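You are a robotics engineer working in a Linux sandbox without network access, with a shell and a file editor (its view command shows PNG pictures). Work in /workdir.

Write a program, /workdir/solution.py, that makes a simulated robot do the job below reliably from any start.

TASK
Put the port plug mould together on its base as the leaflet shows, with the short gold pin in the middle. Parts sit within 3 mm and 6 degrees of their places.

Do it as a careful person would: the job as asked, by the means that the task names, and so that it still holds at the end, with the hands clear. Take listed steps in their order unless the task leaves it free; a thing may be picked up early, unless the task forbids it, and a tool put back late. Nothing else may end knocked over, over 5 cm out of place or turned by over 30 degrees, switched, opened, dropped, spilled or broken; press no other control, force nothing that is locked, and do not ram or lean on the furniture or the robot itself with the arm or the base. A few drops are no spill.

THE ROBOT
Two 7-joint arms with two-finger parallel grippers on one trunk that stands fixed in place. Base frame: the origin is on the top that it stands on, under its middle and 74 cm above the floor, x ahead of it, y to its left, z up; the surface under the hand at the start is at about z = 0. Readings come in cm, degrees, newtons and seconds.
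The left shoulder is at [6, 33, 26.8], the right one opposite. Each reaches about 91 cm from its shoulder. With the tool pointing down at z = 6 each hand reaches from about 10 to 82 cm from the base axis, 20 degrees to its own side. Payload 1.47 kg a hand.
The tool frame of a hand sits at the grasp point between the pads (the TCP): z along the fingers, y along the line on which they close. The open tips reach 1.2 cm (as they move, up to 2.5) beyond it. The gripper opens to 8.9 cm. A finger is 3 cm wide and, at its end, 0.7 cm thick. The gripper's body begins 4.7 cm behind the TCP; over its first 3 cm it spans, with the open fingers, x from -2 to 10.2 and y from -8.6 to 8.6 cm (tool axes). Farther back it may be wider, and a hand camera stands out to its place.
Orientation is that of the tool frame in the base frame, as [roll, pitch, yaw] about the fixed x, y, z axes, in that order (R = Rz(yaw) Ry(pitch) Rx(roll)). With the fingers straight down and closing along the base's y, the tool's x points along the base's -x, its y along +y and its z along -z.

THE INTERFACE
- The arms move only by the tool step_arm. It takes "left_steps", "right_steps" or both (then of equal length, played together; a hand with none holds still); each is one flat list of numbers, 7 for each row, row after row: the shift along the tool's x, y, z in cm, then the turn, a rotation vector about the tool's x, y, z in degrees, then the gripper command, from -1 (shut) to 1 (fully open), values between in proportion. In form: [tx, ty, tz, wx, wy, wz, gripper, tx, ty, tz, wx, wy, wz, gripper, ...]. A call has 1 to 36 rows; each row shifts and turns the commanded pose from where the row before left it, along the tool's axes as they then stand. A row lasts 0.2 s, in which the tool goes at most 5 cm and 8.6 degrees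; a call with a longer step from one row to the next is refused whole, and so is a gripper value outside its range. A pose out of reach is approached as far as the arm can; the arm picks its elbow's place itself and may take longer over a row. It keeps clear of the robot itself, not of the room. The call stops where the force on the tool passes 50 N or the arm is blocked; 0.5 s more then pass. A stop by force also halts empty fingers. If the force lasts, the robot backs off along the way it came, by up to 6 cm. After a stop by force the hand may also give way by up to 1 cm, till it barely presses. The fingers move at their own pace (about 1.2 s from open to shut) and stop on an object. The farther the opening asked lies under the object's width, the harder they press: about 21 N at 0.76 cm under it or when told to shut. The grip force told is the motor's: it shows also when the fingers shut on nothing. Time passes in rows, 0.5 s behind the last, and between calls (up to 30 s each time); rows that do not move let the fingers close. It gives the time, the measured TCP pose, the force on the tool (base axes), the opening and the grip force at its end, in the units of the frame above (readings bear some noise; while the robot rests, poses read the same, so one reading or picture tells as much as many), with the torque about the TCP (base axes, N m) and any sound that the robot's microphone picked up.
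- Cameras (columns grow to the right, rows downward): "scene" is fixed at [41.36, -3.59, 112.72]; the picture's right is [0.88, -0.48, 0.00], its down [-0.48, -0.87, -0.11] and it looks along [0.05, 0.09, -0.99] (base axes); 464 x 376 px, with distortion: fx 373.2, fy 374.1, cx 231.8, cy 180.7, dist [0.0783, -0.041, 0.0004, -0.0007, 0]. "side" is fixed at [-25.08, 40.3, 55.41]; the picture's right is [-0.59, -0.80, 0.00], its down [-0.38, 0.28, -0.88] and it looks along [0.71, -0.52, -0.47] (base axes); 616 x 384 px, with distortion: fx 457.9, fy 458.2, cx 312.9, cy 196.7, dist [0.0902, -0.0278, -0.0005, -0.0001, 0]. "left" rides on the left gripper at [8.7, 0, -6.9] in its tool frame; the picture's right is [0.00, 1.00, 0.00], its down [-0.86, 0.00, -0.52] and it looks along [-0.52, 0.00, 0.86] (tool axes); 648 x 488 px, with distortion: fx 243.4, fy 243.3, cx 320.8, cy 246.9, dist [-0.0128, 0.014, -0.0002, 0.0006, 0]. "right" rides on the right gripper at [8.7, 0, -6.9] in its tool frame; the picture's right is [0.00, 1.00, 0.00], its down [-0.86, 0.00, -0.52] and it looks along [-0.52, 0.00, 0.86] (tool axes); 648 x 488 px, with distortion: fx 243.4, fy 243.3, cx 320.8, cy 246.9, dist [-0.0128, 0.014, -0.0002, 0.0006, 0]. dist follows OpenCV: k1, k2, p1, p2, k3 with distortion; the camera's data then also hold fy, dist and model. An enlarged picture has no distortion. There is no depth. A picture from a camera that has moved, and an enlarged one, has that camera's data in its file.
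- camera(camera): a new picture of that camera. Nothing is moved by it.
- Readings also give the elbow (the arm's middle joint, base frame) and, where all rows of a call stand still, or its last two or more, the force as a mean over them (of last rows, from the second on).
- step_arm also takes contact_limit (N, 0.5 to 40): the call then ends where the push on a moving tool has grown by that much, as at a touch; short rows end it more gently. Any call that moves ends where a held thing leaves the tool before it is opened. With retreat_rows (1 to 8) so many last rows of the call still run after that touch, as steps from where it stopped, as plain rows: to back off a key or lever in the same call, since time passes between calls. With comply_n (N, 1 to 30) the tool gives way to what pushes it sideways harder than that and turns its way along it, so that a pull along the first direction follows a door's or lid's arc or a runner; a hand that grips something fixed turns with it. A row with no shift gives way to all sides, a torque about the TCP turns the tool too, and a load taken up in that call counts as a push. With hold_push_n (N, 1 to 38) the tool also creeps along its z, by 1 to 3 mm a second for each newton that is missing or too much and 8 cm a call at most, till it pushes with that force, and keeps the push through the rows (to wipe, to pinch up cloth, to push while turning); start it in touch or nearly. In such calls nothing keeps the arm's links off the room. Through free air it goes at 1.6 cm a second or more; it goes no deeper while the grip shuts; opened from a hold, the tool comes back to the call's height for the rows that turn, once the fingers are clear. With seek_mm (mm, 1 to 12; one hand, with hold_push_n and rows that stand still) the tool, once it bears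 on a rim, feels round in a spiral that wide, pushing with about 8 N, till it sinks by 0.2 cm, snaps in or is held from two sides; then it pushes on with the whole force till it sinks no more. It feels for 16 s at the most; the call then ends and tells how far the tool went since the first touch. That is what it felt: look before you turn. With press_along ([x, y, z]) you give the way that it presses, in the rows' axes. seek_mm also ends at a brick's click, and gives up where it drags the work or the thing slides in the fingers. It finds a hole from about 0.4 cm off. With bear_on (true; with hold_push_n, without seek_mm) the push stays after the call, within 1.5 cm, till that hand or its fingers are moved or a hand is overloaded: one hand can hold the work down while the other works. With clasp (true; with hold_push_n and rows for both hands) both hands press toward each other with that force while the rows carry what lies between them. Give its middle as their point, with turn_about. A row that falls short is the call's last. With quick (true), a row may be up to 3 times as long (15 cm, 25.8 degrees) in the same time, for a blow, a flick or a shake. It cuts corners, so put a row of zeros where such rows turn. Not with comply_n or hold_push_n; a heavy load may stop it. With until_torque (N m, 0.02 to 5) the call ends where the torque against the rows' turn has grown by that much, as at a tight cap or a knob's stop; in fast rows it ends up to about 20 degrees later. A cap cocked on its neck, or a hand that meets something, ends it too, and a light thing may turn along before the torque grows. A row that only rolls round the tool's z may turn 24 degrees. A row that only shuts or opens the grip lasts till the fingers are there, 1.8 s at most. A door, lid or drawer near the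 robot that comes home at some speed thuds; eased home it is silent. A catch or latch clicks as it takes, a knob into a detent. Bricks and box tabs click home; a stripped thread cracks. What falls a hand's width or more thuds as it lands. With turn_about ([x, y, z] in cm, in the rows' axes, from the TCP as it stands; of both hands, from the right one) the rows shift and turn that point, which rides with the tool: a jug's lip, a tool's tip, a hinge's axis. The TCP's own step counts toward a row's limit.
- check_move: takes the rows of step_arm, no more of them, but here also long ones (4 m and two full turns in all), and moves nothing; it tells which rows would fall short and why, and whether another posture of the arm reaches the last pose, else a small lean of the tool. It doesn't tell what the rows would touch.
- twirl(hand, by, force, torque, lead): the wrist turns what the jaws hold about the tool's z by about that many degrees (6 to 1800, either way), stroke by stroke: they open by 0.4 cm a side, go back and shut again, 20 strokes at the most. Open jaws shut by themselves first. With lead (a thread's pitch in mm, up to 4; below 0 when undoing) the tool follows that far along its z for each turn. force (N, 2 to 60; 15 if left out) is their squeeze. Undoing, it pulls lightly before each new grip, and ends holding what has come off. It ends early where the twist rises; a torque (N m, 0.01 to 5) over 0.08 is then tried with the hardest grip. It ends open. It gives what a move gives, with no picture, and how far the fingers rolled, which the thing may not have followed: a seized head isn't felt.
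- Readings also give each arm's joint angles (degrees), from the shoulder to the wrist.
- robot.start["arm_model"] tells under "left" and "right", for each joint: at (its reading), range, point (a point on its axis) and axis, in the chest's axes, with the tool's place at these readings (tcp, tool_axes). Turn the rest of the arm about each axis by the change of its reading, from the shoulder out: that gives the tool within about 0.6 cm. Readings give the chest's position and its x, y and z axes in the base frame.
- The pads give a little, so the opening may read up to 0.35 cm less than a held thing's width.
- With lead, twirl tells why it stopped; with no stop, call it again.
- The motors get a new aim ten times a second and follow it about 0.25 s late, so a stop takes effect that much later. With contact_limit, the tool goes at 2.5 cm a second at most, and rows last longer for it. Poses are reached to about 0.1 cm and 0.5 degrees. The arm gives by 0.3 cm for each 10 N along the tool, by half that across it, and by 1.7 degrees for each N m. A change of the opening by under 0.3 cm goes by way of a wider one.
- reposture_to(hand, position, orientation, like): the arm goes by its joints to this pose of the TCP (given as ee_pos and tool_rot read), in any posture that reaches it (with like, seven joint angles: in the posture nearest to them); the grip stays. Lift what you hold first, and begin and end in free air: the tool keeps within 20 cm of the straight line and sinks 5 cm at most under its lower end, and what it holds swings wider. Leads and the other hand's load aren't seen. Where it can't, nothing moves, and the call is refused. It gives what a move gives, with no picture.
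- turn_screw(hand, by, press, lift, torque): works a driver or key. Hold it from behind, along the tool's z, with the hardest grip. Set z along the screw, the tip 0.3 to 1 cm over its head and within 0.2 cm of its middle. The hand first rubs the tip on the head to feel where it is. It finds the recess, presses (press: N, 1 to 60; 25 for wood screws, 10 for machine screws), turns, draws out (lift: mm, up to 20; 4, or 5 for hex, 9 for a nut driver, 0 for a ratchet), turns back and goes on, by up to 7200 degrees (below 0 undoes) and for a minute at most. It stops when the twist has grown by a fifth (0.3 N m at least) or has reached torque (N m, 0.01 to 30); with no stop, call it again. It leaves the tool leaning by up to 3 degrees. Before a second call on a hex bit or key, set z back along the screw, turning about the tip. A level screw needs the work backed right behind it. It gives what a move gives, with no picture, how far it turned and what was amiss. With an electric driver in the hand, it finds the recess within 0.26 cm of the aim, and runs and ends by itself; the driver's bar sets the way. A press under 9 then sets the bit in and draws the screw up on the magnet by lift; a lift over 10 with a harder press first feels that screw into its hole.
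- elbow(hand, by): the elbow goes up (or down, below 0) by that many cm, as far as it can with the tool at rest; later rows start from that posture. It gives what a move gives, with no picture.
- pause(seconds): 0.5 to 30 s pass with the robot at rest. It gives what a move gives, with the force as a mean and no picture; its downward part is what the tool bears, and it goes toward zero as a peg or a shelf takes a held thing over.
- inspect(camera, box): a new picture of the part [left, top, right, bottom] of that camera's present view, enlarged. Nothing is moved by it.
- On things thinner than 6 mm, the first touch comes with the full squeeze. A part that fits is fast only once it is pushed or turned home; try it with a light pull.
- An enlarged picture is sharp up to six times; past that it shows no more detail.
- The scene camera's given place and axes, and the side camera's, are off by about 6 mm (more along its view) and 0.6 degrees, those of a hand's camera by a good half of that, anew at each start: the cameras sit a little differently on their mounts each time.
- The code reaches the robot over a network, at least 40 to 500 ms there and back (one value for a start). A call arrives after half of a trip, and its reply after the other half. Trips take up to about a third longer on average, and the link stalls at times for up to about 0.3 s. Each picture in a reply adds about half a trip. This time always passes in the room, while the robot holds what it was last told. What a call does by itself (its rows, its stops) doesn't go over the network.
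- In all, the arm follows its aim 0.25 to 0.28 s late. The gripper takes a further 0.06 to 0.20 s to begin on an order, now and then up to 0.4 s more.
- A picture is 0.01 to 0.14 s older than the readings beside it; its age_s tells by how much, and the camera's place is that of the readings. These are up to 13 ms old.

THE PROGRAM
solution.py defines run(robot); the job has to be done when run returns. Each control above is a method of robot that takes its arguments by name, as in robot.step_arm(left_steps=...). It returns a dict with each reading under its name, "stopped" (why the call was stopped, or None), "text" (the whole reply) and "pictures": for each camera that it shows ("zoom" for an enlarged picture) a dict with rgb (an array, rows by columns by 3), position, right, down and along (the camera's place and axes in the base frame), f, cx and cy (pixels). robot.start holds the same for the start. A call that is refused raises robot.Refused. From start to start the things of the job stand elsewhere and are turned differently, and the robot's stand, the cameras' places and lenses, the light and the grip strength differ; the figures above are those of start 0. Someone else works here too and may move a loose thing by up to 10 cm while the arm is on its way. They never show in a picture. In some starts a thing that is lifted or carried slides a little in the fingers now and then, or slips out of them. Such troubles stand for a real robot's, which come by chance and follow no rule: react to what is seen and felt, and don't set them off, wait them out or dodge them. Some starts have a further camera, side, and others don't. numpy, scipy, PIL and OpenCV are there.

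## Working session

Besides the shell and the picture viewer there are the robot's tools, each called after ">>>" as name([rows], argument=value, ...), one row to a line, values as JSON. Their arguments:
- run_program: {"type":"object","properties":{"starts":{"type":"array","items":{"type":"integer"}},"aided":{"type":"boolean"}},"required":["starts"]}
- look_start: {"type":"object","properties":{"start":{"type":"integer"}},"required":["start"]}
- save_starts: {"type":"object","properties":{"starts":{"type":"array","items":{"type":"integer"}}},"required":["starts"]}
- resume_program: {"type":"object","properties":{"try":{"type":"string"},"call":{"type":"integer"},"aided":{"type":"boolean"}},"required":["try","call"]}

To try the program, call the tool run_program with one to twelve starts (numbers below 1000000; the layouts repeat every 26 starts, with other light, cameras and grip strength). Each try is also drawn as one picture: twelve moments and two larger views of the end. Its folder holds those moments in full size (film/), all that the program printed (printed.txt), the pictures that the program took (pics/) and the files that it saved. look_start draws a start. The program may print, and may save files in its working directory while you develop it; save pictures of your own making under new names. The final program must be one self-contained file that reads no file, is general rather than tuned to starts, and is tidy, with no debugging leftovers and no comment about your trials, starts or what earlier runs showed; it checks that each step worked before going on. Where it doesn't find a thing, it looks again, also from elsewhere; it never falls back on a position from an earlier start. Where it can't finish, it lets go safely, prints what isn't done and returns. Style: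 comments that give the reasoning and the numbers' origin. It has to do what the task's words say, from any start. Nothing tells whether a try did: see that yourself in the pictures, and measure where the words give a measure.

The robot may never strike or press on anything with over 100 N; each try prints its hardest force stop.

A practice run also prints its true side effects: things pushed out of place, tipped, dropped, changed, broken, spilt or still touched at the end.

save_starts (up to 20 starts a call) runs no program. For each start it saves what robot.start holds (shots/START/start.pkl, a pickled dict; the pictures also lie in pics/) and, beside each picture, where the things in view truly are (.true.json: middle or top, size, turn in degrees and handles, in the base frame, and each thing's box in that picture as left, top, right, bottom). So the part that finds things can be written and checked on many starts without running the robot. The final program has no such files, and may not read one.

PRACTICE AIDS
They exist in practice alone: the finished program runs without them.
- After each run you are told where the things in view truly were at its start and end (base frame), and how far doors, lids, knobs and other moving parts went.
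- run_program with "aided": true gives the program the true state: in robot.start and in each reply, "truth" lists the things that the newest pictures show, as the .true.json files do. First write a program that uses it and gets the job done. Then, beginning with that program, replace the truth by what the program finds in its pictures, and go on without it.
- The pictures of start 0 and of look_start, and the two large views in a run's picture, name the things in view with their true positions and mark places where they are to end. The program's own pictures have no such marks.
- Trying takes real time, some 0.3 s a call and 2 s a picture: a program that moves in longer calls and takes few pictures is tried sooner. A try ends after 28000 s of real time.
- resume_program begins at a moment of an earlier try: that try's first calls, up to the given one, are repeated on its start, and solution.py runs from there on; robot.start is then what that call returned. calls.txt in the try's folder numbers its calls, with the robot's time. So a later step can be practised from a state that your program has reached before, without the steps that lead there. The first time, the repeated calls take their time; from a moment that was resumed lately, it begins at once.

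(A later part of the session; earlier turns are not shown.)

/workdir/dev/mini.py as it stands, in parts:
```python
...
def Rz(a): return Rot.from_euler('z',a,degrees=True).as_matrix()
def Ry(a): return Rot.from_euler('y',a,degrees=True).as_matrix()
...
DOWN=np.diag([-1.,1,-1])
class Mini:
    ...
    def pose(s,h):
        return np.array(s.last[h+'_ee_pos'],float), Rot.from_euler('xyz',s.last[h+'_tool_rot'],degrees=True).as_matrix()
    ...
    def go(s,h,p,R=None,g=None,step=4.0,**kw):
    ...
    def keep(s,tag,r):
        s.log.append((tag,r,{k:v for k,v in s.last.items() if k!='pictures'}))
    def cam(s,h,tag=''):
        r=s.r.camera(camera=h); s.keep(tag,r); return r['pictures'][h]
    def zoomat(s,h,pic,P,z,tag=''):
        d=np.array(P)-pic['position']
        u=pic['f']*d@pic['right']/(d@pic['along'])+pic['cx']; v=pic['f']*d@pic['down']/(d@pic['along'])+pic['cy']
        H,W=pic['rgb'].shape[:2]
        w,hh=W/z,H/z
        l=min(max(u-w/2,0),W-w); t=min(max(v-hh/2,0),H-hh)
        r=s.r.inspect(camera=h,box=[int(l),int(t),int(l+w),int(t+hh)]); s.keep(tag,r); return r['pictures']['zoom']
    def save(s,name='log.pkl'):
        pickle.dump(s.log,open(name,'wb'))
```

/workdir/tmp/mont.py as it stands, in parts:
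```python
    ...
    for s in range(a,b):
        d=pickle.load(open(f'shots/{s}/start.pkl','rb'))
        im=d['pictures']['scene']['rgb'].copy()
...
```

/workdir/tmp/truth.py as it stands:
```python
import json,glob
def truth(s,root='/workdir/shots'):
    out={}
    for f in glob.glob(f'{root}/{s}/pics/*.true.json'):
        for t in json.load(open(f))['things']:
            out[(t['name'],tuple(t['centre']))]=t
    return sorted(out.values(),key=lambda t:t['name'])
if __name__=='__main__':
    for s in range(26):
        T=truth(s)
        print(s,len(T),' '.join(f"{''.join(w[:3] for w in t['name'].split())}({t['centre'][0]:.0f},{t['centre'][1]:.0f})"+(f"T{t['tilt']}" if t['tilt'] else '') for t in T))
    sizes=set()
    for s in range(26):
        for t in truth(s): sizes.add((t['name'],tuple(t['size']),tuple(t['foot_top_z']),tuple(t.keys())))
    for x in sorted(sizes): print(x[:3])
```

View /workdir/tmp/a.png

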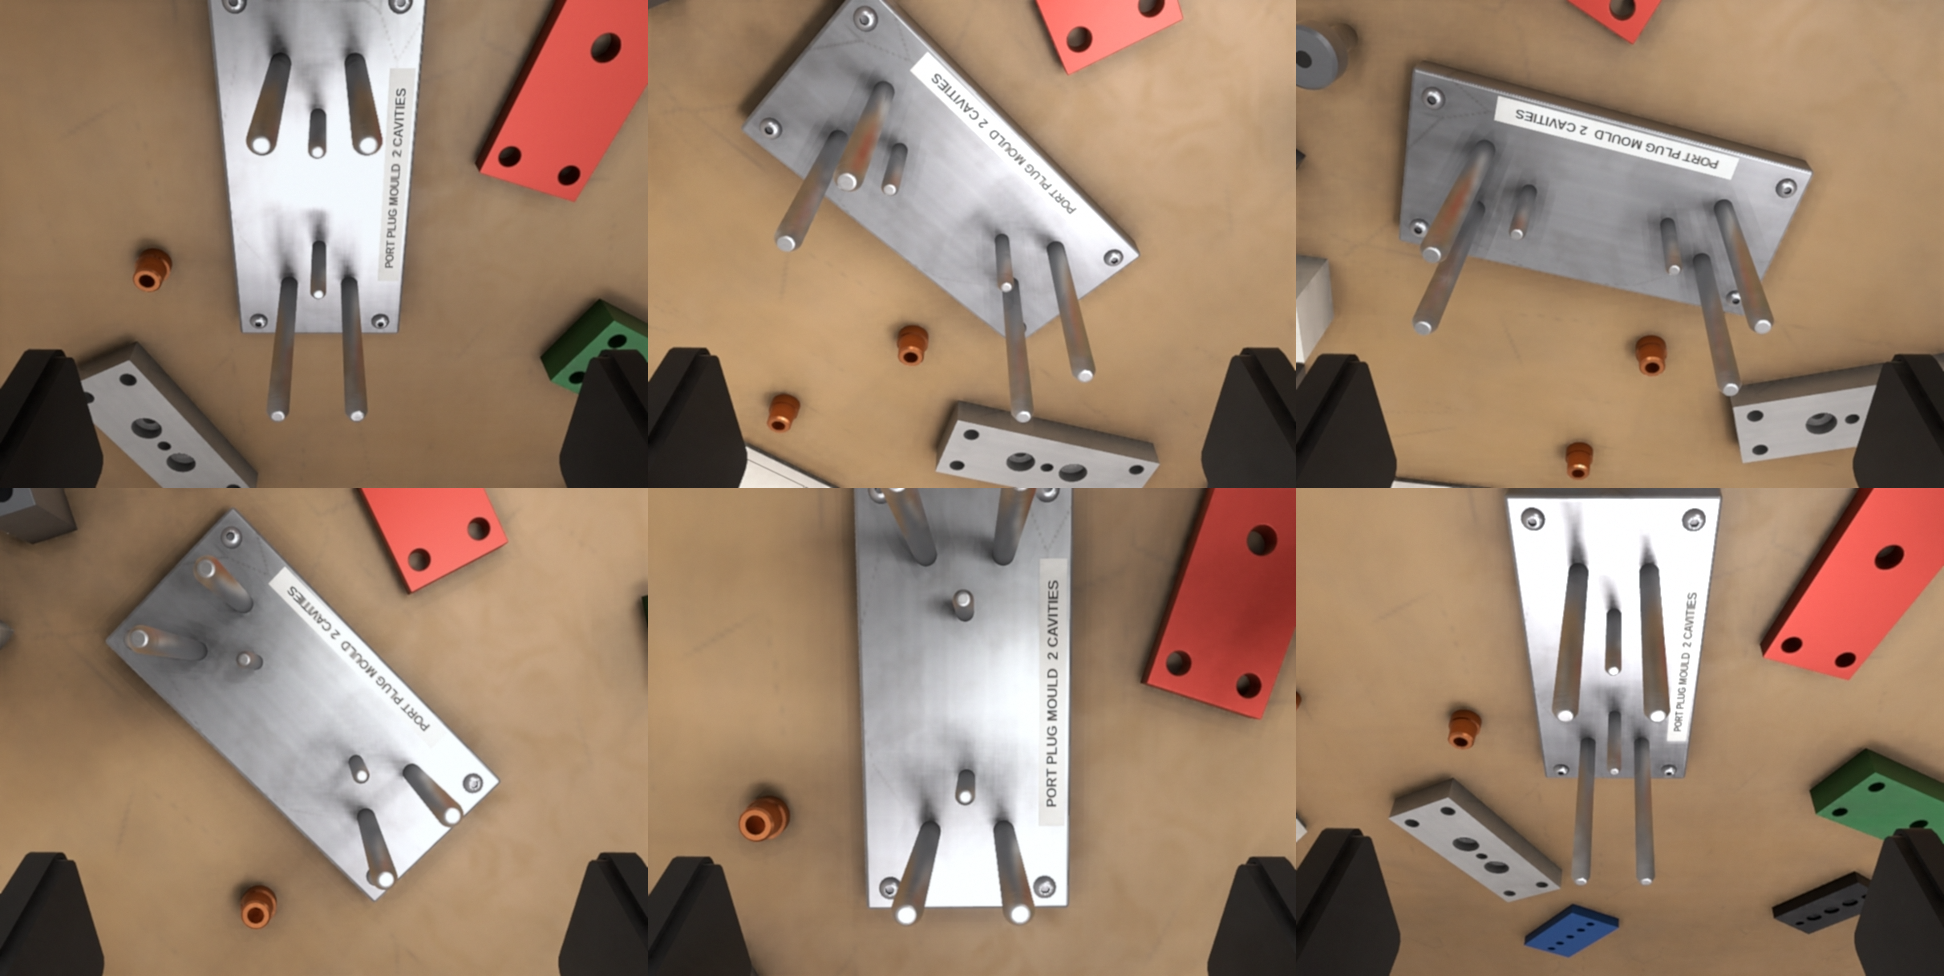

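```bash
cd /workdir; cat > dev/kin0.py <<'EOF'
class Kin:
    def __init__(s,start,h):
        m=start['arm_model'][h]
        s.C=np.array(start['chest axes'],float).T; s.c=np.array(start['chest position'],float)
        s.at=np.array(m['at']); s.lim=np.array(m['range'])
        s.pt=np.array(m['point'])@s.C.T+s.c; s.ax=np.array(m['axis'])@s.C.T
        s.ax/=np.linalg.norm(s.ax,axis=1)[:,None]
        s.tcp=s.C@np.array(m['tcp'])+s.c; s.R0=Rot.from_matrix(s.C@np.array(m['tool_axes']).T).as_matrix()
    def chain(s,q):
        R=np.eye(3); t=np.zeros(3); P=[];A=[];F=[]
        Rs=Rot.from_rotvec(s.ax*np.radians(q-s.at)[:,None]).as_matrix()
        for i in range(7):
            P.append(R@s.pt[i]+t); A.append(R@s.ax[i])
            t=t+R@(s.pt[i]-Rs[i]@s.pt[i]); R=R@Rs[i]; F.append((R,t))
        return R@s.tcp+t,R@s.R0,np.array(P),np.array(A),F
    def ik(s,p,R,q,fix=None,it=100):
        q=np.array(q,float)
        for _ in range(it):
            p0,R0,P,A,_=s.chain(q)
            e=np.r_[p-p0,Rot.from_matrix(R@R0.T).as_rotvec()*30]
            if np.linalg.norm(e)<0.005: return q
            J=np.vstack([np.cross(A,p0-P).T,A.T*30])
            if fix is not None: J[:,fix]=0
            dq=J.T@np.linalg.solve(J@J.T+1*np.eye(6),e)
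            dq*=min(1,0.3/np.abs(dq).max())
            q=np.clip(q+np.degrees(dq),s.lim[:,0],s.lim[:,1])
        return None
    def nominal(s,h,p,R,j3=0):
        sh=s.pt[0]; w=np.array(p)-R[:,2]*24.68
        az=np.degrees(np.arctan2(w[1]-sh[1],w[0]-sh[0])); sg=1 if h=='right' else -1
        yaw=np.degrees(np.arctan2(R[1,0],R[0,0]))
        j7=((az-yaw+180)%360-180)*sg
        return s.ik(np.array(p,float),R,[az*sg,0,j3,100,0,90,j7],fix=2)
EOF
python3 - <<'EOF'
exec(open('dev/mini.py').read()); exec(open('dev/kin0.py').read())
d=pickle.load(open('shots/22/start.pkl','rb'))
L=pickle.load(open('runs/004_start22/log.pkl','rb'))
K=Kin(d,'left')
for tag,r,last in L[::2]:
    p,R,P,A,F=K.chain(np.array(last['left_joint angles']))
    print(np.round(p-last['left_ee_pos'],2),np.round(P[3]-last['left_elbow'],2),np.round(Rot.from_matrix(R@Rot.from_euler('xyz',last['left_tool_rot'],degrees=True).as_matrix().T).as_rotvec(degrees=True),2))
for h in ('left','right'):
    K=Kin(d,h)
    p,R,P,A,F=K.chain(np.zeros(7)); print(h,np.round(p,2),np.round(R,3),np.round(P,2),np.round(A,3),sep='\n')
    print(K.nominal(h,[50,0,20],Rz(180)@DOWN),K.nominal(h,[50,0,20],Rz(90)@DOWN))
EOF
```

```text
[-0.02 -0.02 -0.01] [-0.15  0.04  0.05] [-0.01 -0.01 -0.11]
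[ 0.01  0.01 -0.04] [-0.04 -0.15 -0.13] [ 0.06  0.02 -0.09]
[-0.01 -0.04  0.01] [-0.16 -0.15  0.04] [-0.03  0.01 -0.03]
[-0.04 -0.05  0.  ] [ 0.02 -0.09  0.1 ] [-0.01  0.03 -0.14]
[-0.03 -0.01 -0.04] [-0.15  0.14 -0.01] [ 0.01 -0.05 -0.04]
[-0.04 -0.03 -0.06] [-0.15 -0.04 -0.07] [-0.03 -0.01 -0.02]
[-0.05 -0.07 -0.01] [-0.23 -0.04  0.22] [-0.01 -0.02 -0.09]
[ 0.01 -0.02 -0.06] [ 0.02 -0.32  0.02] [0.   0.05 0.03]
[-0.01 -0.08  0.01] [-0.01  0.12  0.25] [-0.02  0.05  0.02]
left
[ -4.11  32.99 115.02]
[[-1.  0. -0.]
 [-0. -1.  0.]
 [-0.  0.  1.]]
[[  5.98  32.99  26.8 ]
 [  5.98  32.99  26.8 ]
 [  5.98  32.99  56.1 ]
 [ 11.24  32.99  56.1 ]
 [  3.49  32.99  90.34]
 [  3.49  32.99  90.34]
 [ -4.11  32.99 100.04]]
[[ 0.  0. -1.]
 [-0.  1.  0.]
 [-0.  0. -1.]
 [-0.  1.  0.]
 [-0. -0. -1.]
 [-0.  1. -0.]
 [ 0. -0. -1.]]
[3.68663953e+01 1.65591090e+01 0.00000000e+00 1.00548715e+02
 4.90938165e-04 6.28907348e+01 3.68483158e+01] [ 3.68663953e+01  1.65591090e+01  0.00000000e+00  1.00548715e+02
  4.90938165e-04  6.28907348e+01 -5.31516842e+01]
right
[ -4.11 -33.01 115.03]
[[-1.  0.  0.]
 [-0. -1.  0.]
 [ 0.  0.  1.]]
[[  6.   -33.01  26.8 ]
 [  6.   -33.01  26.8 ]
 [  6.   -33.01  56.11]
 [ 11.25 -33.01  56.1 ]
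 [  3.5  -33.01  90.35]
 [  3.5  -33.01  90.35]
 [ -4.1  -33.01 100.05]]
[[ 0.  0.  1.]
 [-0.  1.  0.]
 [ 0.  0.  1.]
 [-0.  1. -0.]
 [-0. -0.  1.]
 [-0.  1. -0.]
 [ 0.  0.  1.]]
[ 3.68577133e+01  1.65433654e+01  0.00000000e+00  1.00585668e+02
 -2.83845048e-04  6.28661125e+01  3.68754676e+01] [ 3.68580245e+01  1.65473647e+01  0.00000000e+00  1.00580095e+02
 -2.85563821e-04  6.28676858e+01  1.26875780e+02]
```

```bash
cd /workdir; cat >> dev/mini.py <<'EOF'
    def rep(s,h,p,R,j3=0,q=None):
        if q is None: q=s.K[h].nominal(h,p,R,j3)
        if q is None: print('no ik',p); return None
        t=time.time(); t0=s.last['time']
        try:
            s.last=s.r.reposture_to(hand=h,position=[float(v) for v in p],orientation=[float(v) for v in Rot.from_matrix(R).as_euler('xyz',degrees=True)],like=[float(v) for v in q])
        except s.r.Refused as e:
            print('refused',np.round(p,1),e); return None
        p1,R1=s.pose(h)
        print('rep',h,np.round(p,1),'err',np.round(p1-p,2),np.round(Rot.from_matrix(R1@R.T).as_rotvec(degrees=True),2),'dq',np.round(s.last[h+'_joint angles']-q,1),s.last['stopped'],'dt %.1f'%(s.last['time']-t0),'real %.1f'%(time.time()-t))
        return s.last
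    def zoom(s,cam,pic,P,z,tag=''):
        return s.zoomat(cam,pic,P,z,tag)
    def view(s,h,B,yaw,tilt,dist,z,tag,j3=0):
        R=Rz(yaw)@Ry(tilt)@DOWN
        cdir=R@np.array([-0.52,0,0.856])
        c=np.array(B)-cdir*dist
        p=c-R@np.array([8.7,0,-6.9])
        if s.rep(h,p,R,j3) is None: return
        s.last=s.r.pause(seconds=0.5)
        H,W=488,648; w,hh=W/z,H/z
        r=s.r.inspect(camera=h,box=[int(321-w/2),int(247-hh/2),int(321+w/2),int(247+hh/2)]); s.keep(tag,r)
EOF
cat dev/mini.py dev/kin0.py > solution.py; cat >> solution.py <<'EOF'
def run(robot):
    m=Mini(robot); m.K={h:Kin(robot.start,h) for h in ('left','right')}
    S=robot.start['pictures']
    T={}
    for t in robot.start['truth']: T.setdefault(t['name'],[]).append(t)
    # gripper pictures
    p=np.array([45,16,25.])
    for yaw,g in [(37.5,1),(127.5,1),(127.5,0.26),(127.5,-1),(217.5,-1),(217.5,0.26)]:
        m.rep('left',p,Rz(yaw)@DOWN)
        m.go('left',p,Rz(yaw)@DOWN,g=g)
        m.last=robot.pause(seconds=1)
        m.zoomat('scene',S['scene'],p+[0,0,7],3.5,'grip')
        m.zoomat('side',S['side'],p+[0,0,7],3.5,'gripside')
        m.cam('left','fingers')
    m.go('left',p,None,g=1)
    for name in ['cover plate','cavity plate','spacer block','sprue bush','core insert','return spring','locating ring','sprue puller']:
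        t=min(T[name],key=lambda t:np.hypot(t['centre'][0]-6,t['centre'][1]-33))
        c=np.array(t['centre'])
        for yaw,tilt in [(90,0),(180,0),(135,20)]:
            if name=='cavity plate': tilt=0; yaw={90:0,180:60,135:120}[yaw]
            m.view('left',c,yaw,tilt,29,{'cover plate':3,'cavity plate':3,'sprue puller':3}.get(name,6),name)
    m.save()
EOF
```

```text
(no output)
```

>>> run_program(starts=[22], aided=true)

```text
start 22: the program ran to its end; ended at 114 s after 93 calls; force stops 0; side effects: none; picture: runs/005_start22/film.png
truly, at the start (base frame, cm): ejector plate middle [80.0, 20.9, 0.6], turned -40.0 degrees; retainer plate middle [86.6, -4.2, 0.5], turned 144.0 degrees; core plate middle [69.3, -10.2, 0.9], turned 28.0 degrees; cavity plate middle [64.0, 22.8, 1.1], turned -119.0 degrees; cover plate middle [42.7, 13.7, 0.6], turned 162.0 degrees; sprue puller middle [28.8, -10.4, 5.4], turned -175.0 degrees; spacer block middle [32.8, -19.3, 2.3], turned -177.0 degrees; ejector pin middle [33.2, -10.0, 6.0], turned -175.0 degrees; return spring middle [22.3, -2.8, 1.2], turned -124.0 degrees; core insert middle [55.3, -9.1, 1.0], turned 114.0 degrees; spacer block middle [31.1, -1.1, 2.3], turned -118.0 degrees; ejector pin middle [24.3, -10.8, 6.0], turned -175.0 degrees; return spring middle [17.7, -16.7, 1.2], turned -77.0 degrees; core insert middle [53.1, -20.0, 1.0], turned 7.0 degrees; sprue bush middle [36.1, 5.5, 2.3], turned 161.0 degrees; locating ring middle [17.2, 6.4, 0.6], turned 6.0 degrees
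truly, at the end (base frame, cm): ejector plate middle [80.0, 20.9, 0.6], turned -40.0 degrees; retainer plate middle [86.6, -4.2, 0.5], turned 144.0 degrees; core plate middle [69.3, -10.2, 0.9], turned 28.0 degrees; cavity plate middle [64.0, 22.8, 1.1], turned -119.0 degrees; cover plate middle [42.7, 13.7, 0.6], turned 162.0 degrees; sprue puller middle [28.8, -10.4, 5.4], turned -175.0 degrees; spacer block middle [32.8, -19.3, 2.3], turned -177.0 degrees; ejector pin middle [33.2, -10.0, 6.0], turned -175.0 degrees; return spring middle [22.3, -2.8, 1.2], turned -124.0 degrees; core insert middle [55.3, -9.1, 1.0], turned 114.0 degrees; spacer block middle [31.1, -1.1, 2.3], turned -118.0 degrees; ejector pin middle [24.3, -10.8, 6.0], turned -175.0 degrees; return spring middle [17.7, -16.7, 1.2], turned -77.0 degrees; core insert middle [53.1, -20.0, 1.0], turned 7.0 degrees; sprue bush middle [36.1, 5.5, 2.3], turned 161.0 degrees; locating ring middle [17.2, 6.4, 0.6], turned 6.0 degrees
-5.3  0.2  5.4 -0.2 -0.1  0.2  0. ] None dt 3.4 real 2.3
rep left [49.1 13.7 18.5] err [-0.02  0.01 -0.01] [-0.1  0.2  0. ] dq [-0.3 -0.   0.2 -0.   0.1  0.1 -0.1] None dt 3.1 real 1.9
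rep left [42.6 13.8 19.6] err [ 0.02 -0.01 -0.02] [-0.14 -0.14  0.  ] dq [ 0.2 -0.  -0.3  0.1 -0.1 -0.3  0. ] None dt 2.6 real 1.2
rep left [57.6 22.8 19. ] err [0.02 0.   0.04] [-0.2  0.  -0.2] dq [ 3.4 -0.  -3.8  0.   1.2  0.  -1.2] None dt 4.3 real 2.7
rep left [60.8 17.3 19. ] err [0.01 0.04 0.03] [ 0.19  0.12 -0.1 ] dq [-0.4  0.   0.5 -0.2 -0.4  0.3  0.1] None dt 2.8 real 2.2
rep left [67.2 17.3 19. ] err [ 0.01 -0.03  0.02] [-0.1   0.17  0.1 ] dq [-0.2  0.   0.2 -0.1  0.   0.2  0.1] None dt 2.7 real 1.6
refused [31.1 -7.5 20.2] it found no way there; nothing moved
refused [37.5 -1.1 20.2] it found no way there; nothing moved
refused [31.  -1.  21.3] it found no way there; nothing moved
refused [36.1 -0.9 20.2] it found no way there; nothing moved
rep left [42.5  5.5 20.2] err [-0.04 -0.03 -0.01] [-0.3 -0.1  0.1] dq [-2.4 -0.2  2.3  0.3  0.3 -0.3 -0.1] None dt 4.8 real 2.5
rep left [36.   5.6 21.3] err [-0.04 -0.01 -0.07] [-0.08 -0.21 -0.37] dq [ 1.3 -0.2 -1.3  0.4 -0.9 -0.4  0.4] None dt 2.4 real 2.0
rep left [ 55.3 -15.5  18.9] err [-0.04 -0.04 -0.  ] [-0.   0.1  0.1] dq [-1.4  0.1  3.4 -0.2 -2.7  0.2  1.1] None dt 3.7 real 2.4
rep left [61.7 -9.1 18.9] err [-0.04  0.    0.05] [-0.2  0.  -0.1] dq [ 1.  -0.7 -3.1  1.2  2.7 -0.6 -0.9] None dt 3.2 real 1.5
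rep left [55.2 -9.  20. ] err [-0.01  0.    0.  ] [-0.14 -0.    0.07] dq [-1.5 -0.   1.7  0.2 -0.8 -0.2  0.5] None dt 2.8 real 2.2
rep left [22.3 -9.2 19.1] err [ 0.02  0.   -0.05] [-0.1  0.1 -0.1] dq [-1.5 -0.   1.4  0.1  0.2 -0.2 -0.3] None dt 3.4 real 2.5
refused [28.7 -2.8 19.1] it found no way there; nothing moved
rep left [22.2 -2.7 20.2] err [-0.06  0.02 -0.05] [-0.07 -0.07 -0.1 ] dq [ 0.5 -0.1 -0.4  0.2 -0.3 -0.2  0.3] None dt 3.0 real 1.6
rep left [17.2  0.  18.5] err [-0.04 -0.01 -0.  ] [-0.1 -0.   0.1] dq [-1.6 -0.1  1.6  0.   0.6 -0.1 -0.4] None dt 2.6 real 1.7
rep left [23.6  6.4 18.5] err [ 0.05  0.03 -0.  ] [-0.2  0.1  0.1] dq [-2.3 -0.1  2.   0.1  1.3 -0.  -1.1] None dt 3.0 real 1.9
rep left [17.1  6.5 19.6] err [-0.03  0.    0.03] [ 0.13 -0.13 -0.23] dq [-1.4 -0.1  1.6  0.   1.8 -0.1 -1.5] None dt 2.1 real 1.3
refused [ 28.8 -16.8  23.3] it found no way there; nothing moved
refused [ 35.2 -10.4  23.3] it found no way there; nothing moved
refused [ 28.7 -10.3  24.4] it found no way there; nothing moved
```

```bash
cd /workdir; head -16 runs/005_start22/printed.txt | cut -c1-200; python3 -c "
from PIL import Image
import numpy as np,pickle
L=pickle.load(open('runs/005_start22/log.pkl','rb'))
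a=[r['pictures']['zoom']['rgb'] for tag,r,last in L if tag=='grip']
Image.fromarray(np.vstack([np.hstack(a[:3]),np.hstack(a[3:])])).resize((1856,1013),Image.LANCZOS).save('tmp/a.png')
a=[r['pictures']['zoom']['rgb'] for tag,r,last in L if tag=='gripside']
Image.fromarray(np.vstack([np.hstack(a[:3]),np.hstack(a[3:])])).save('tmp/b.png')
print([last['left_gripper_width'] for tag,r,last in L if tag=='grip'])
"
```

```text
rep left [45. 16. 25.] err [ 0.    0.   -0.04] [ 0.1  0.2 -0.1] dq [-0.5  0.2  0.5 -0.1  0.1  0.2 -0.1] None dt 1.7 real 1.4
go left [45. 16. 25.] err [-0.04  0.01  0.  ] [ 0.08  0.06 -0.2 ] None [] t 2.7 real 0.6
rep left [45. 16. 25.] err [ 0.02  0.04 -0.05] [-0.08 -0.06  0.1 ] dq [-2.4 -0.1  2.2  0.2  0.5 -0.2 -0.3] None dt 4.4 real 2.3
go left [45. 16. 25.] err [-0.06 -0.06  0.08] [-0.16 -0.12 -0.  ] None [] t 10.0 real 0.6
rep left [45. 16. 25.] err [ 0.    0.04 -0.08] [-0.08 -0.06 -0.  ] dq [-2.4 -0.   2.2  0.2  0.5 -0.2 -0.4] None dt 2.7 real 0.9
go left [45. 16. 25.] err [-0.05 -0.03  0.1 ] [-0.08 -0.06 -0.  ] None [] t 16.2 real 1.0
rep left [45. 16. 25.] err [-0.05 -0.03 -0.02] [-0.08 -0.06 -0.  ] dq [-2.4 -0.1  2.3  0.2  0.5 -0.1 -0.3] None dt 2.7 real 0.7
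go left [45. 16. 25.] err [ 0.02  0.1  -0.04] [-0.08 -0.06 -0.  ] None [] t 22.2 real 0.8
rep left [45. 16. 25.] err [ 0.02 -0.02  0.04] [-0.02 -0.14 -0.2 ] dq [-3.2 -0.   3.1 -0.   0.5 -0.  -0.5] None dt 4.4 real 2.2
go left [45. 16. 25.] err [-0.07  0.01 -0.07] [-0.02 -0.14  0.3 ] None [] t 29.5 real 0.7
rep left [45. 16. 25.] err [-0.06  0.   -0.06] [-0.02 -0.14  0.3 ] dq [-3.2 -0.2  3.1  0.3  0.5 -0.2 -0. ] None dt 2.6 real 0.9
go left [45. 16. 25.] err [ 0.08 -0.04  0.11] [ 0.14 -0.02 -0.3 ] None [] t 35.6 real 1.3
go left [45. 16. 25.] err [ 0.    0.03 -0.03] [0. 0. 0.] None [] t 40.6 real 1.2
rep left [42.7  7.3 18.5] err [-0.01 -0.05 -0.05] [ 0.3  0.1 -0.1] dq [-5.3  0.2  5.4 -0.2 -0.1  0.2  0. ] None dt 3.4 real 2.3
rep left [49.1 13.7 18.5] err [-0.02  0.01 -0.01] [-0.1  0.2  0. ] dq [-0.3 -0.   0.2 -0.   0.1  0.1 -0.1] None dt 3.1 real 1.9
rep left [42.6 13.8 19.6] err [ 0.02 -0.01 -0.02] [-0.14 -0.14  0.  ] dq [ 0.2 -0.  -0.3  0.1 -0.1 -0.3  0. ] None dt 2.6 real 1.2
[8.88, 8.88, 5.6, 0.0, 0.0, 5.54]
```

View /workdir/tmp/a.png

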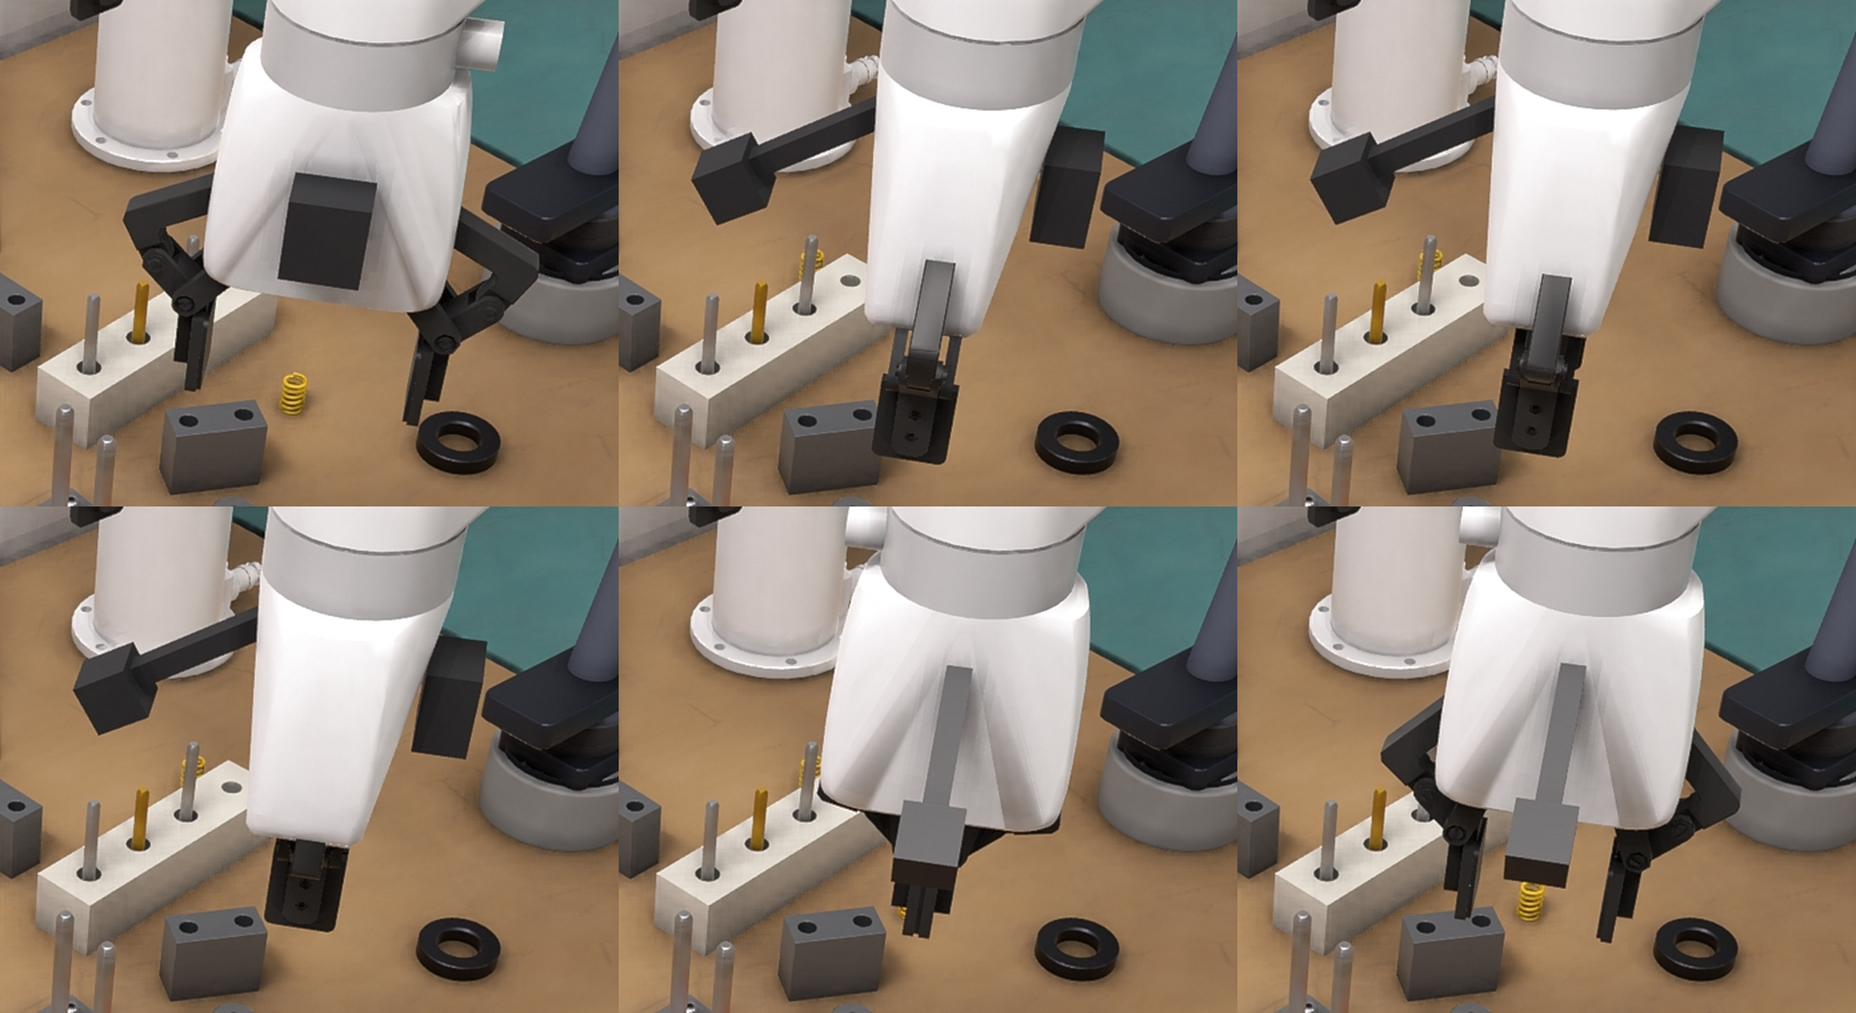

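```bash
cd /workdir; python3 -c "
from PIL import Image
import numpy as np,pickle
L=pickle.load(open('runs/005_start22/log.pkl','rb'))
print([(i,t) for i,(t,_,_) in enumerate(L) if t not in('grip','gripside','fingers')])
g=lambda n:[r['pictures']['zoom']['rgb'] for tag,r,last in L if tag==n]
f=[r['pictures']['left']['rgb'] for tag,r,last in L if tag=='fingers']
a=[g('cover plate')[0],g('cavity plate')[0],g('sprue bush')[0],g('core insert')[0],g('return spring')[0],g('locating ring')[0],f[1],f[2],f[3]]
Image.fromarray(np.vstack([np.hstack(a[:3]),np.hstack(a[3:6]),np.hstack(a[6:])])).save('tmp/a.png')
"
```

```text
[(18, 'cover plate'), (19, 'cover plate'), (20, 'cover plate'), (21, 'cavity plate'), (22, 'cavity plate'), (23, 'cavity plate'), (24, 'sprue bush'), (25, 'sprue bush'), (26, 'core insert'), (27, 'core insert'), (28, 'core insert'), (29, 'return spring'), (30, 'return spring'), (31, 'locating ring'), (32, 'locating ring'), (33, 'locating ring')]
```

View /workdir/tmp/a.png

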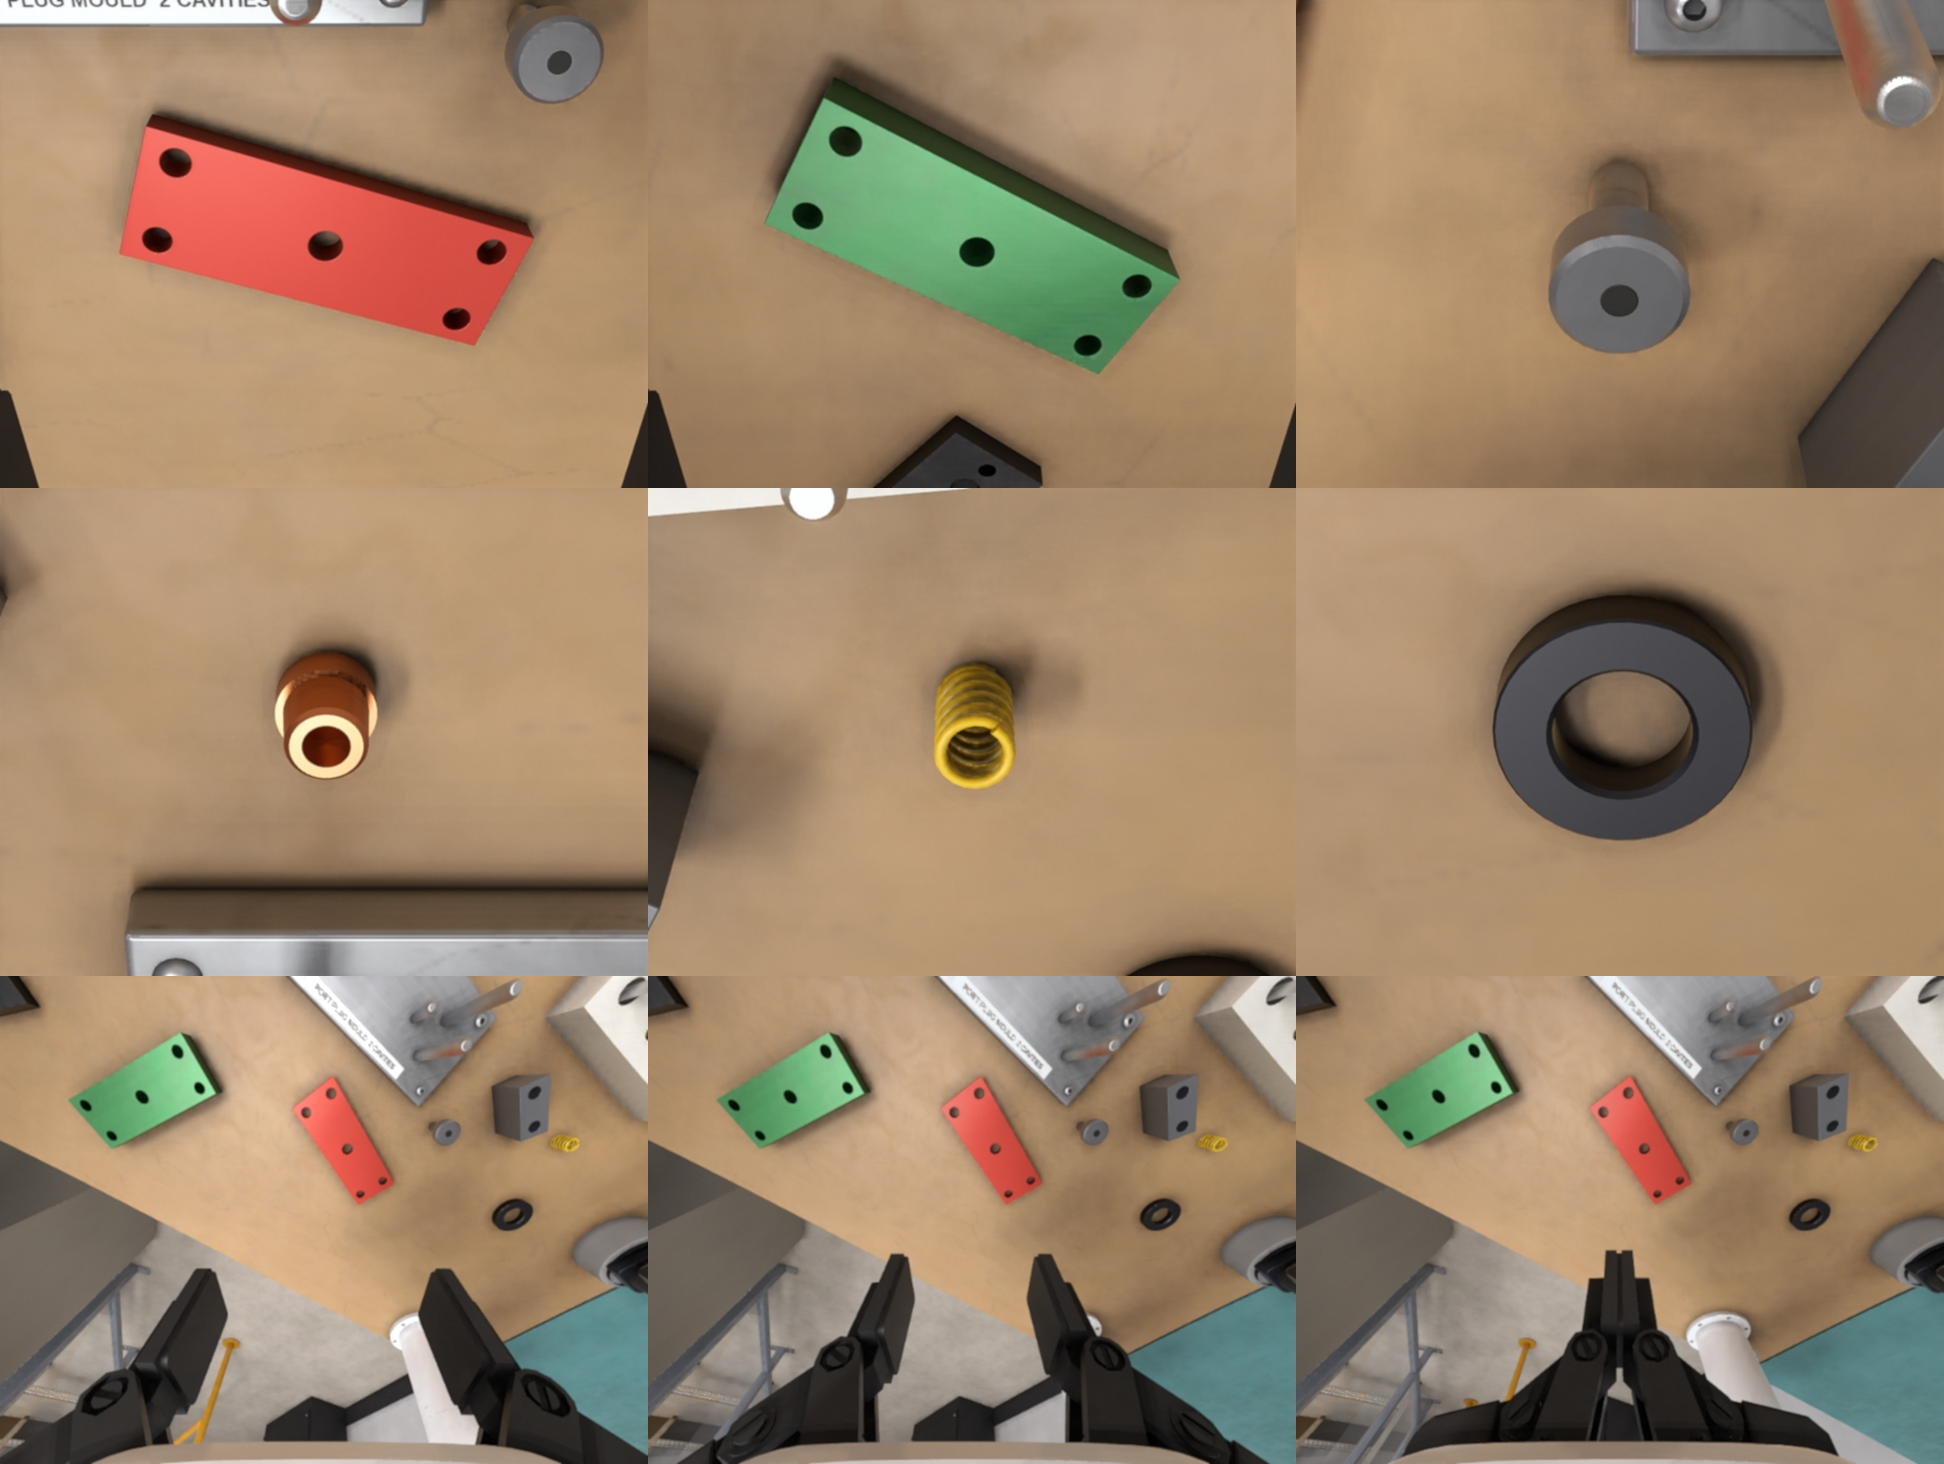

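```bash
cd /workdir
cat > dev/fit0.py <<'EOF'
import numpy as np, cv2, pickle
from scipy.spatial.transform import Rotation as Rot
from scipy.optimize import least_squares
from scipy import ndimage as ndi
def rv(v): return Rot.from_rotvec(v).as_matrix()
class View:
    def __init__(s,pic,off=0.0):
        s.rgb=pic['rgb']; s.p0=np.array(pic['position'],float)
        s.R0=Rot.from_matrix(np.array([pic['right'],pic['down'],pic['along']]).T).as_matrix()
        s.f=np.array([pic['f'],pic.get('fy',pic['f'])]); s.c=np.array([pic['cx'],pic['cy']])+off
        s.dist=np.array(pic.get('dist',[0]*5),float); s.corr=np.zeros(6)
        s.img=cv2.GaussianBlur(s.rgb.astype(np.float32),(0,0),0.7)
    def pose(s,corr=None):
        c=s.corr if corr is None else corr
        return s.p0+s.R0@c[:3], s.R0@rv(c[3:6])
    def project(s,P,corr=None):
        p,R=s.pose(corr); X=(P-p)@R
        x=X[:,:2]/X[:,2:]; k1,k2,p1,p2,k3=s.dist; r2=(x**2).sum(1)
        u,v=x.T; g=1+k1*r2+k2*r2*r2
        x=np.c_[u*g+2*p1*u*v+p2*(r2+2*u*u),v*g+p1*(r2+2*v*v)+2*p2*u*v]
        return x*s.f+s.c
    def ray(s,uv):
        K=np.array([[s.f[0],0,s.c[0]],[0,s.f[1],s.c[1]],[0,0,1]])
        x=cv2.undistortPoints(np.array(uv,float).reshape(-1,1,2),K,s.dist).reshape(-1,2)
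        return np.c_[x,np.ones(len(x))]@s.pose()[1].T
    def onplane(s,uv,z):
        d=s.ray(uv); p=s.pose()[0]; return p+d*((z-p[2])/d[:,2])[:,None]
def triang(views,uvs):
    A=np.zeros((3,3));b=np.zeros(3)
    for v,uv in zip(views,uvs):
        d=v.ray([uv])[0]; d/=np.linalg.norm(d); M=np.eye(3)-np.outer(d,d); A+=M; b+=M@v.pose()[0]
    return np.linalg.solve(A,b)
EOF
cat > tmp/t1.py <<'EOF'
exec(open('dev/fit0.py').read())
L=pickle.load(open('runs/004_start22/log.pkl','rb'))
V=[View(r['pictures']['zoom']) for tag,r,last in L if tag=='basez']
V=[V[i] for i in (0,1,2,5,6,8)]
off=[(0,0),(648,0),(1296,0),(0,488),(648,488),(1296,488)]
pts={'pA':{0:(261,145),1:(785,242),2:(1421,327),3:(138,638),5:(1565,715)},
'pB':{0:(368,145),1:(847,181),2:(1431,253),3:(205,568),5:(1658,715)},
'pC':{0:(278,415),1:(1022,416),2:(1730,389),3:(386,879),4:(906,914),5:(1580,880)},
'pD':{0:(357,415),1:(1085,376),2:(1762,325),3:(453,816),4:(1020,914),5:(1647,880)},
'g1':{0:(317,151),1:(890,189),2:(1517,234),3:(244,660),4:(962,598),5:(1613,670)},
'g2':{0:(318,294),1:(1006,286),2:(1674,269),3:(361,775),4:(965,795),5:(1614,771)},
'cB':{1:(866,-5),2:(1416,68),3:(232,509),5:(1720,497)},
'cA':{1:(744,128),2:(1400,238),3:(106,641),5:(1508,497)},
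'cD':{0:(398,332),1:(1138,254),2:(1811,170),3:(499,781),4:(1067,906),5:(1685,777)},
'cC':{0:(241,332),3:(375,900),4:(869,907),5:(1546,777)},
'sB':{1:(866,17),2:(1433,98),3:(230,536),5:(1694,521)},
'sD':{0:(380,322),1:(1114,258),2:(1786,188),3:(473,783),4:(1045,888),5:(1669,772)},
'l1':{0:(415,69),1:(925,53),2:(1498,97),3:(283,567),4:(1066,559)},
'l2':{0:(390,69),1:(910,69),2:(1494,119),3:(268,582),4:(1039,559)},
'l3':{0:(400,281),2:(1739,158),4:(1063,826)},
}
names=list(pts)
obs=[(i,k,np.array(uv)-off[k]) for i,n in enumerate(names) for k,uv in pts[n].items()]
X0=np.array([triang([V[k] for k in pts[n]],[np.array(uv)-off[k] for k,uv in pts[n].items()]) for n in names])
def res(x):
    X=x[6:].reshape(-1,3)
    return np.r_[np.concatenate([V[k].project(X[i:i+1],x[:6])[0]-uv for i,k,uv in obs]),x[:3]/0.35,x[3:6]/0.006]
r=least_squares(res,np.r_[np.zeros(6),X0.ravel()],loss='soft_l1')
print(r.x[:3],np.degrees(r.x[3:6]),np.std(r.fun))
X=r.x[6:].reshape(-1,3); c=X[:4].mean(0); ax=X[2]+X[3]-X[0]-X[1]; a=np.arctan2(ax[1],ax[0]); print(c,np.degrees(a))
for n,x in zip(names,X): print(n,np.round(rv([0,0,-a])@(x-[c[0],c[1],0]),2))
EOF
python3 tmp/t1.py
```

```text
[-0.15345396  0.04656187  0.24929783] [-0.45642632  0.27407321 -0.24241852] 1.116623747079687
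[49.37754165  0.55769464 11.24451702] 0.12900775804739395
pA [-6.33 -1.72 11.28]
pB [-6.31  1.72 11.25]
pC [ 6.3  -1.74 11.23]
pD [ 6.33  1.74 11.21]
g1 [-3.76 -0.02  5.83]
g2 [3.74 0.02 5.86]
cB [-9.98  4.73  1.28]
cA [-9.99 -4.7   1.39]
cD [10.04  4.82  1.33]
cC [10.05 -4.73  1.37]
sB [-9.04  3.67  1.6 ]
sD [9.04 3.69 1.64]
l1 [-6.09  4.51  1.6 ]
l2 [-6.1   3.38  1.52]
l3 [6.08 4.58 1.52]
```

```bash
cd /workdir; cat > tmp/carve.py <<'EOF'
exec(open('dev/mini.py').read()); exec(open('dev/kin0.py').read()); exec(open('dev/fit0.py').read())
from PIL import Image
# voxel grids in the zero pose of the right arm, relative to the shoulder
regions={0:((-10,10),(-16,16),(-14,10)),1:((-10,10),(-16,16),(-8,24)),2:((-10,14),(-16,16),(16,38)),3:((-12,14),(-16,16),(20,52)),4:((-12,8),(-16,16),(44,72)),5:((-18,6),(-14,14),(54,76))}
data=[]
for s in range(26):
    d=pickle.load(open(f'shots/{s}/start.pkl','rb'))
    for cam in ('scene','side'):
        data.append((d,d,d['pictures'][cam]))
d=pickle.load(open('shots/22/start.pkl','rb'))
out=[]
grids={k:np.stack(np.meshgrid(*[np.arange(a,b+.1,0.5) for a,b in r],indexing='ij'),-1) for k,r in regions.items()}
votes={k:np.zeros(g.shape[:3]) for k,g in grids.items()}
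for d,last,pic in data:
    v=View(pic); im=cv2.GaussianBlur(pic['rgb'].astype(np.float32),(0,0),0.7)+5
    mx=im.max(2); mn=im.min(2)
    bg=((mx-mn)/mx>0.3)|(mx<90)&0
    bg=ndi.binary_erosion(bg,iterations=1)
    for h in ('left','right'):
        K=Kin(d,h); F0=K.chain(np.zeros(7))[4]; F=K.chain(np.array(last[h+'_joint angles']))[4]
        for k,g in grids.items():
            X=g.reshape(-1,3)*[1,1 if h=='right' else -1,1]+K.pt[0]
            X=(X-F0[k][1])@F0[k][0]; X=X@F[k][0].T+F[k][1]
            z=(X-v.p0)@v.R0[:,2]; uv=np.round(v.project(X)).astype(int)
            Xc=(X-v.p0)@v.R0
            ok=(z>5)&(np.hypot(Xc[:,0],Xc[:,1])<z*0.95)&(uv[:,0]>=0)&(uv[:,1]>=0)&(uv[:,0]<bg.shape[1])&(uv[:,1]<bg.shape[0])
            b=np.zeros(len(X)); b[ok]=bg[uv[ok,1],uv[ok,0]]
            votes[k]+=b.reshape(g.shape[:3])
pickle.dump((grids,votes),open('tmp/carve.pkl','wb'))
rows=[]
for ax in (0,1):
    ims=[]
    for k,g in grids.items():
        m=(votes[k]<2).sum(ax).T[::-1]
        im=np.zeros((70,70)); im[:m.shape[0],:m.shape[1]]=np.clip(m*10+40*(m>0),0,255)
        im=cv2.cvtColor(cv2.resize(im.astype(np.uint8),(280,280),interpolation=0),cv2.COLOR_GRAY2RGB)
        r=regions[k][1-ax]; rz=regions[k][2]
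        for t in range(-20,21,5):
            x=int((t-r[0])*8)+2; cv2.line(im,(x,0),(x,280),(255,0,0) if t==0 else (0,110,0),1)
        for t in range(-20,80,5):
            y=int((rz[1]-t)*8)+2; cv2.line(im,(0,y),(280,y),(0,110,0),1); cv2.putText(im,str(t),(255,y),0,0.35,(255,255,0))
        ims.append(im)
    rows.append(np.hstack(ims))
Image.fromarray(np.vstack(rows)).save('tmp/a.png')
EOF
python3 tmp/carve.py
```

```text
(no output)
```

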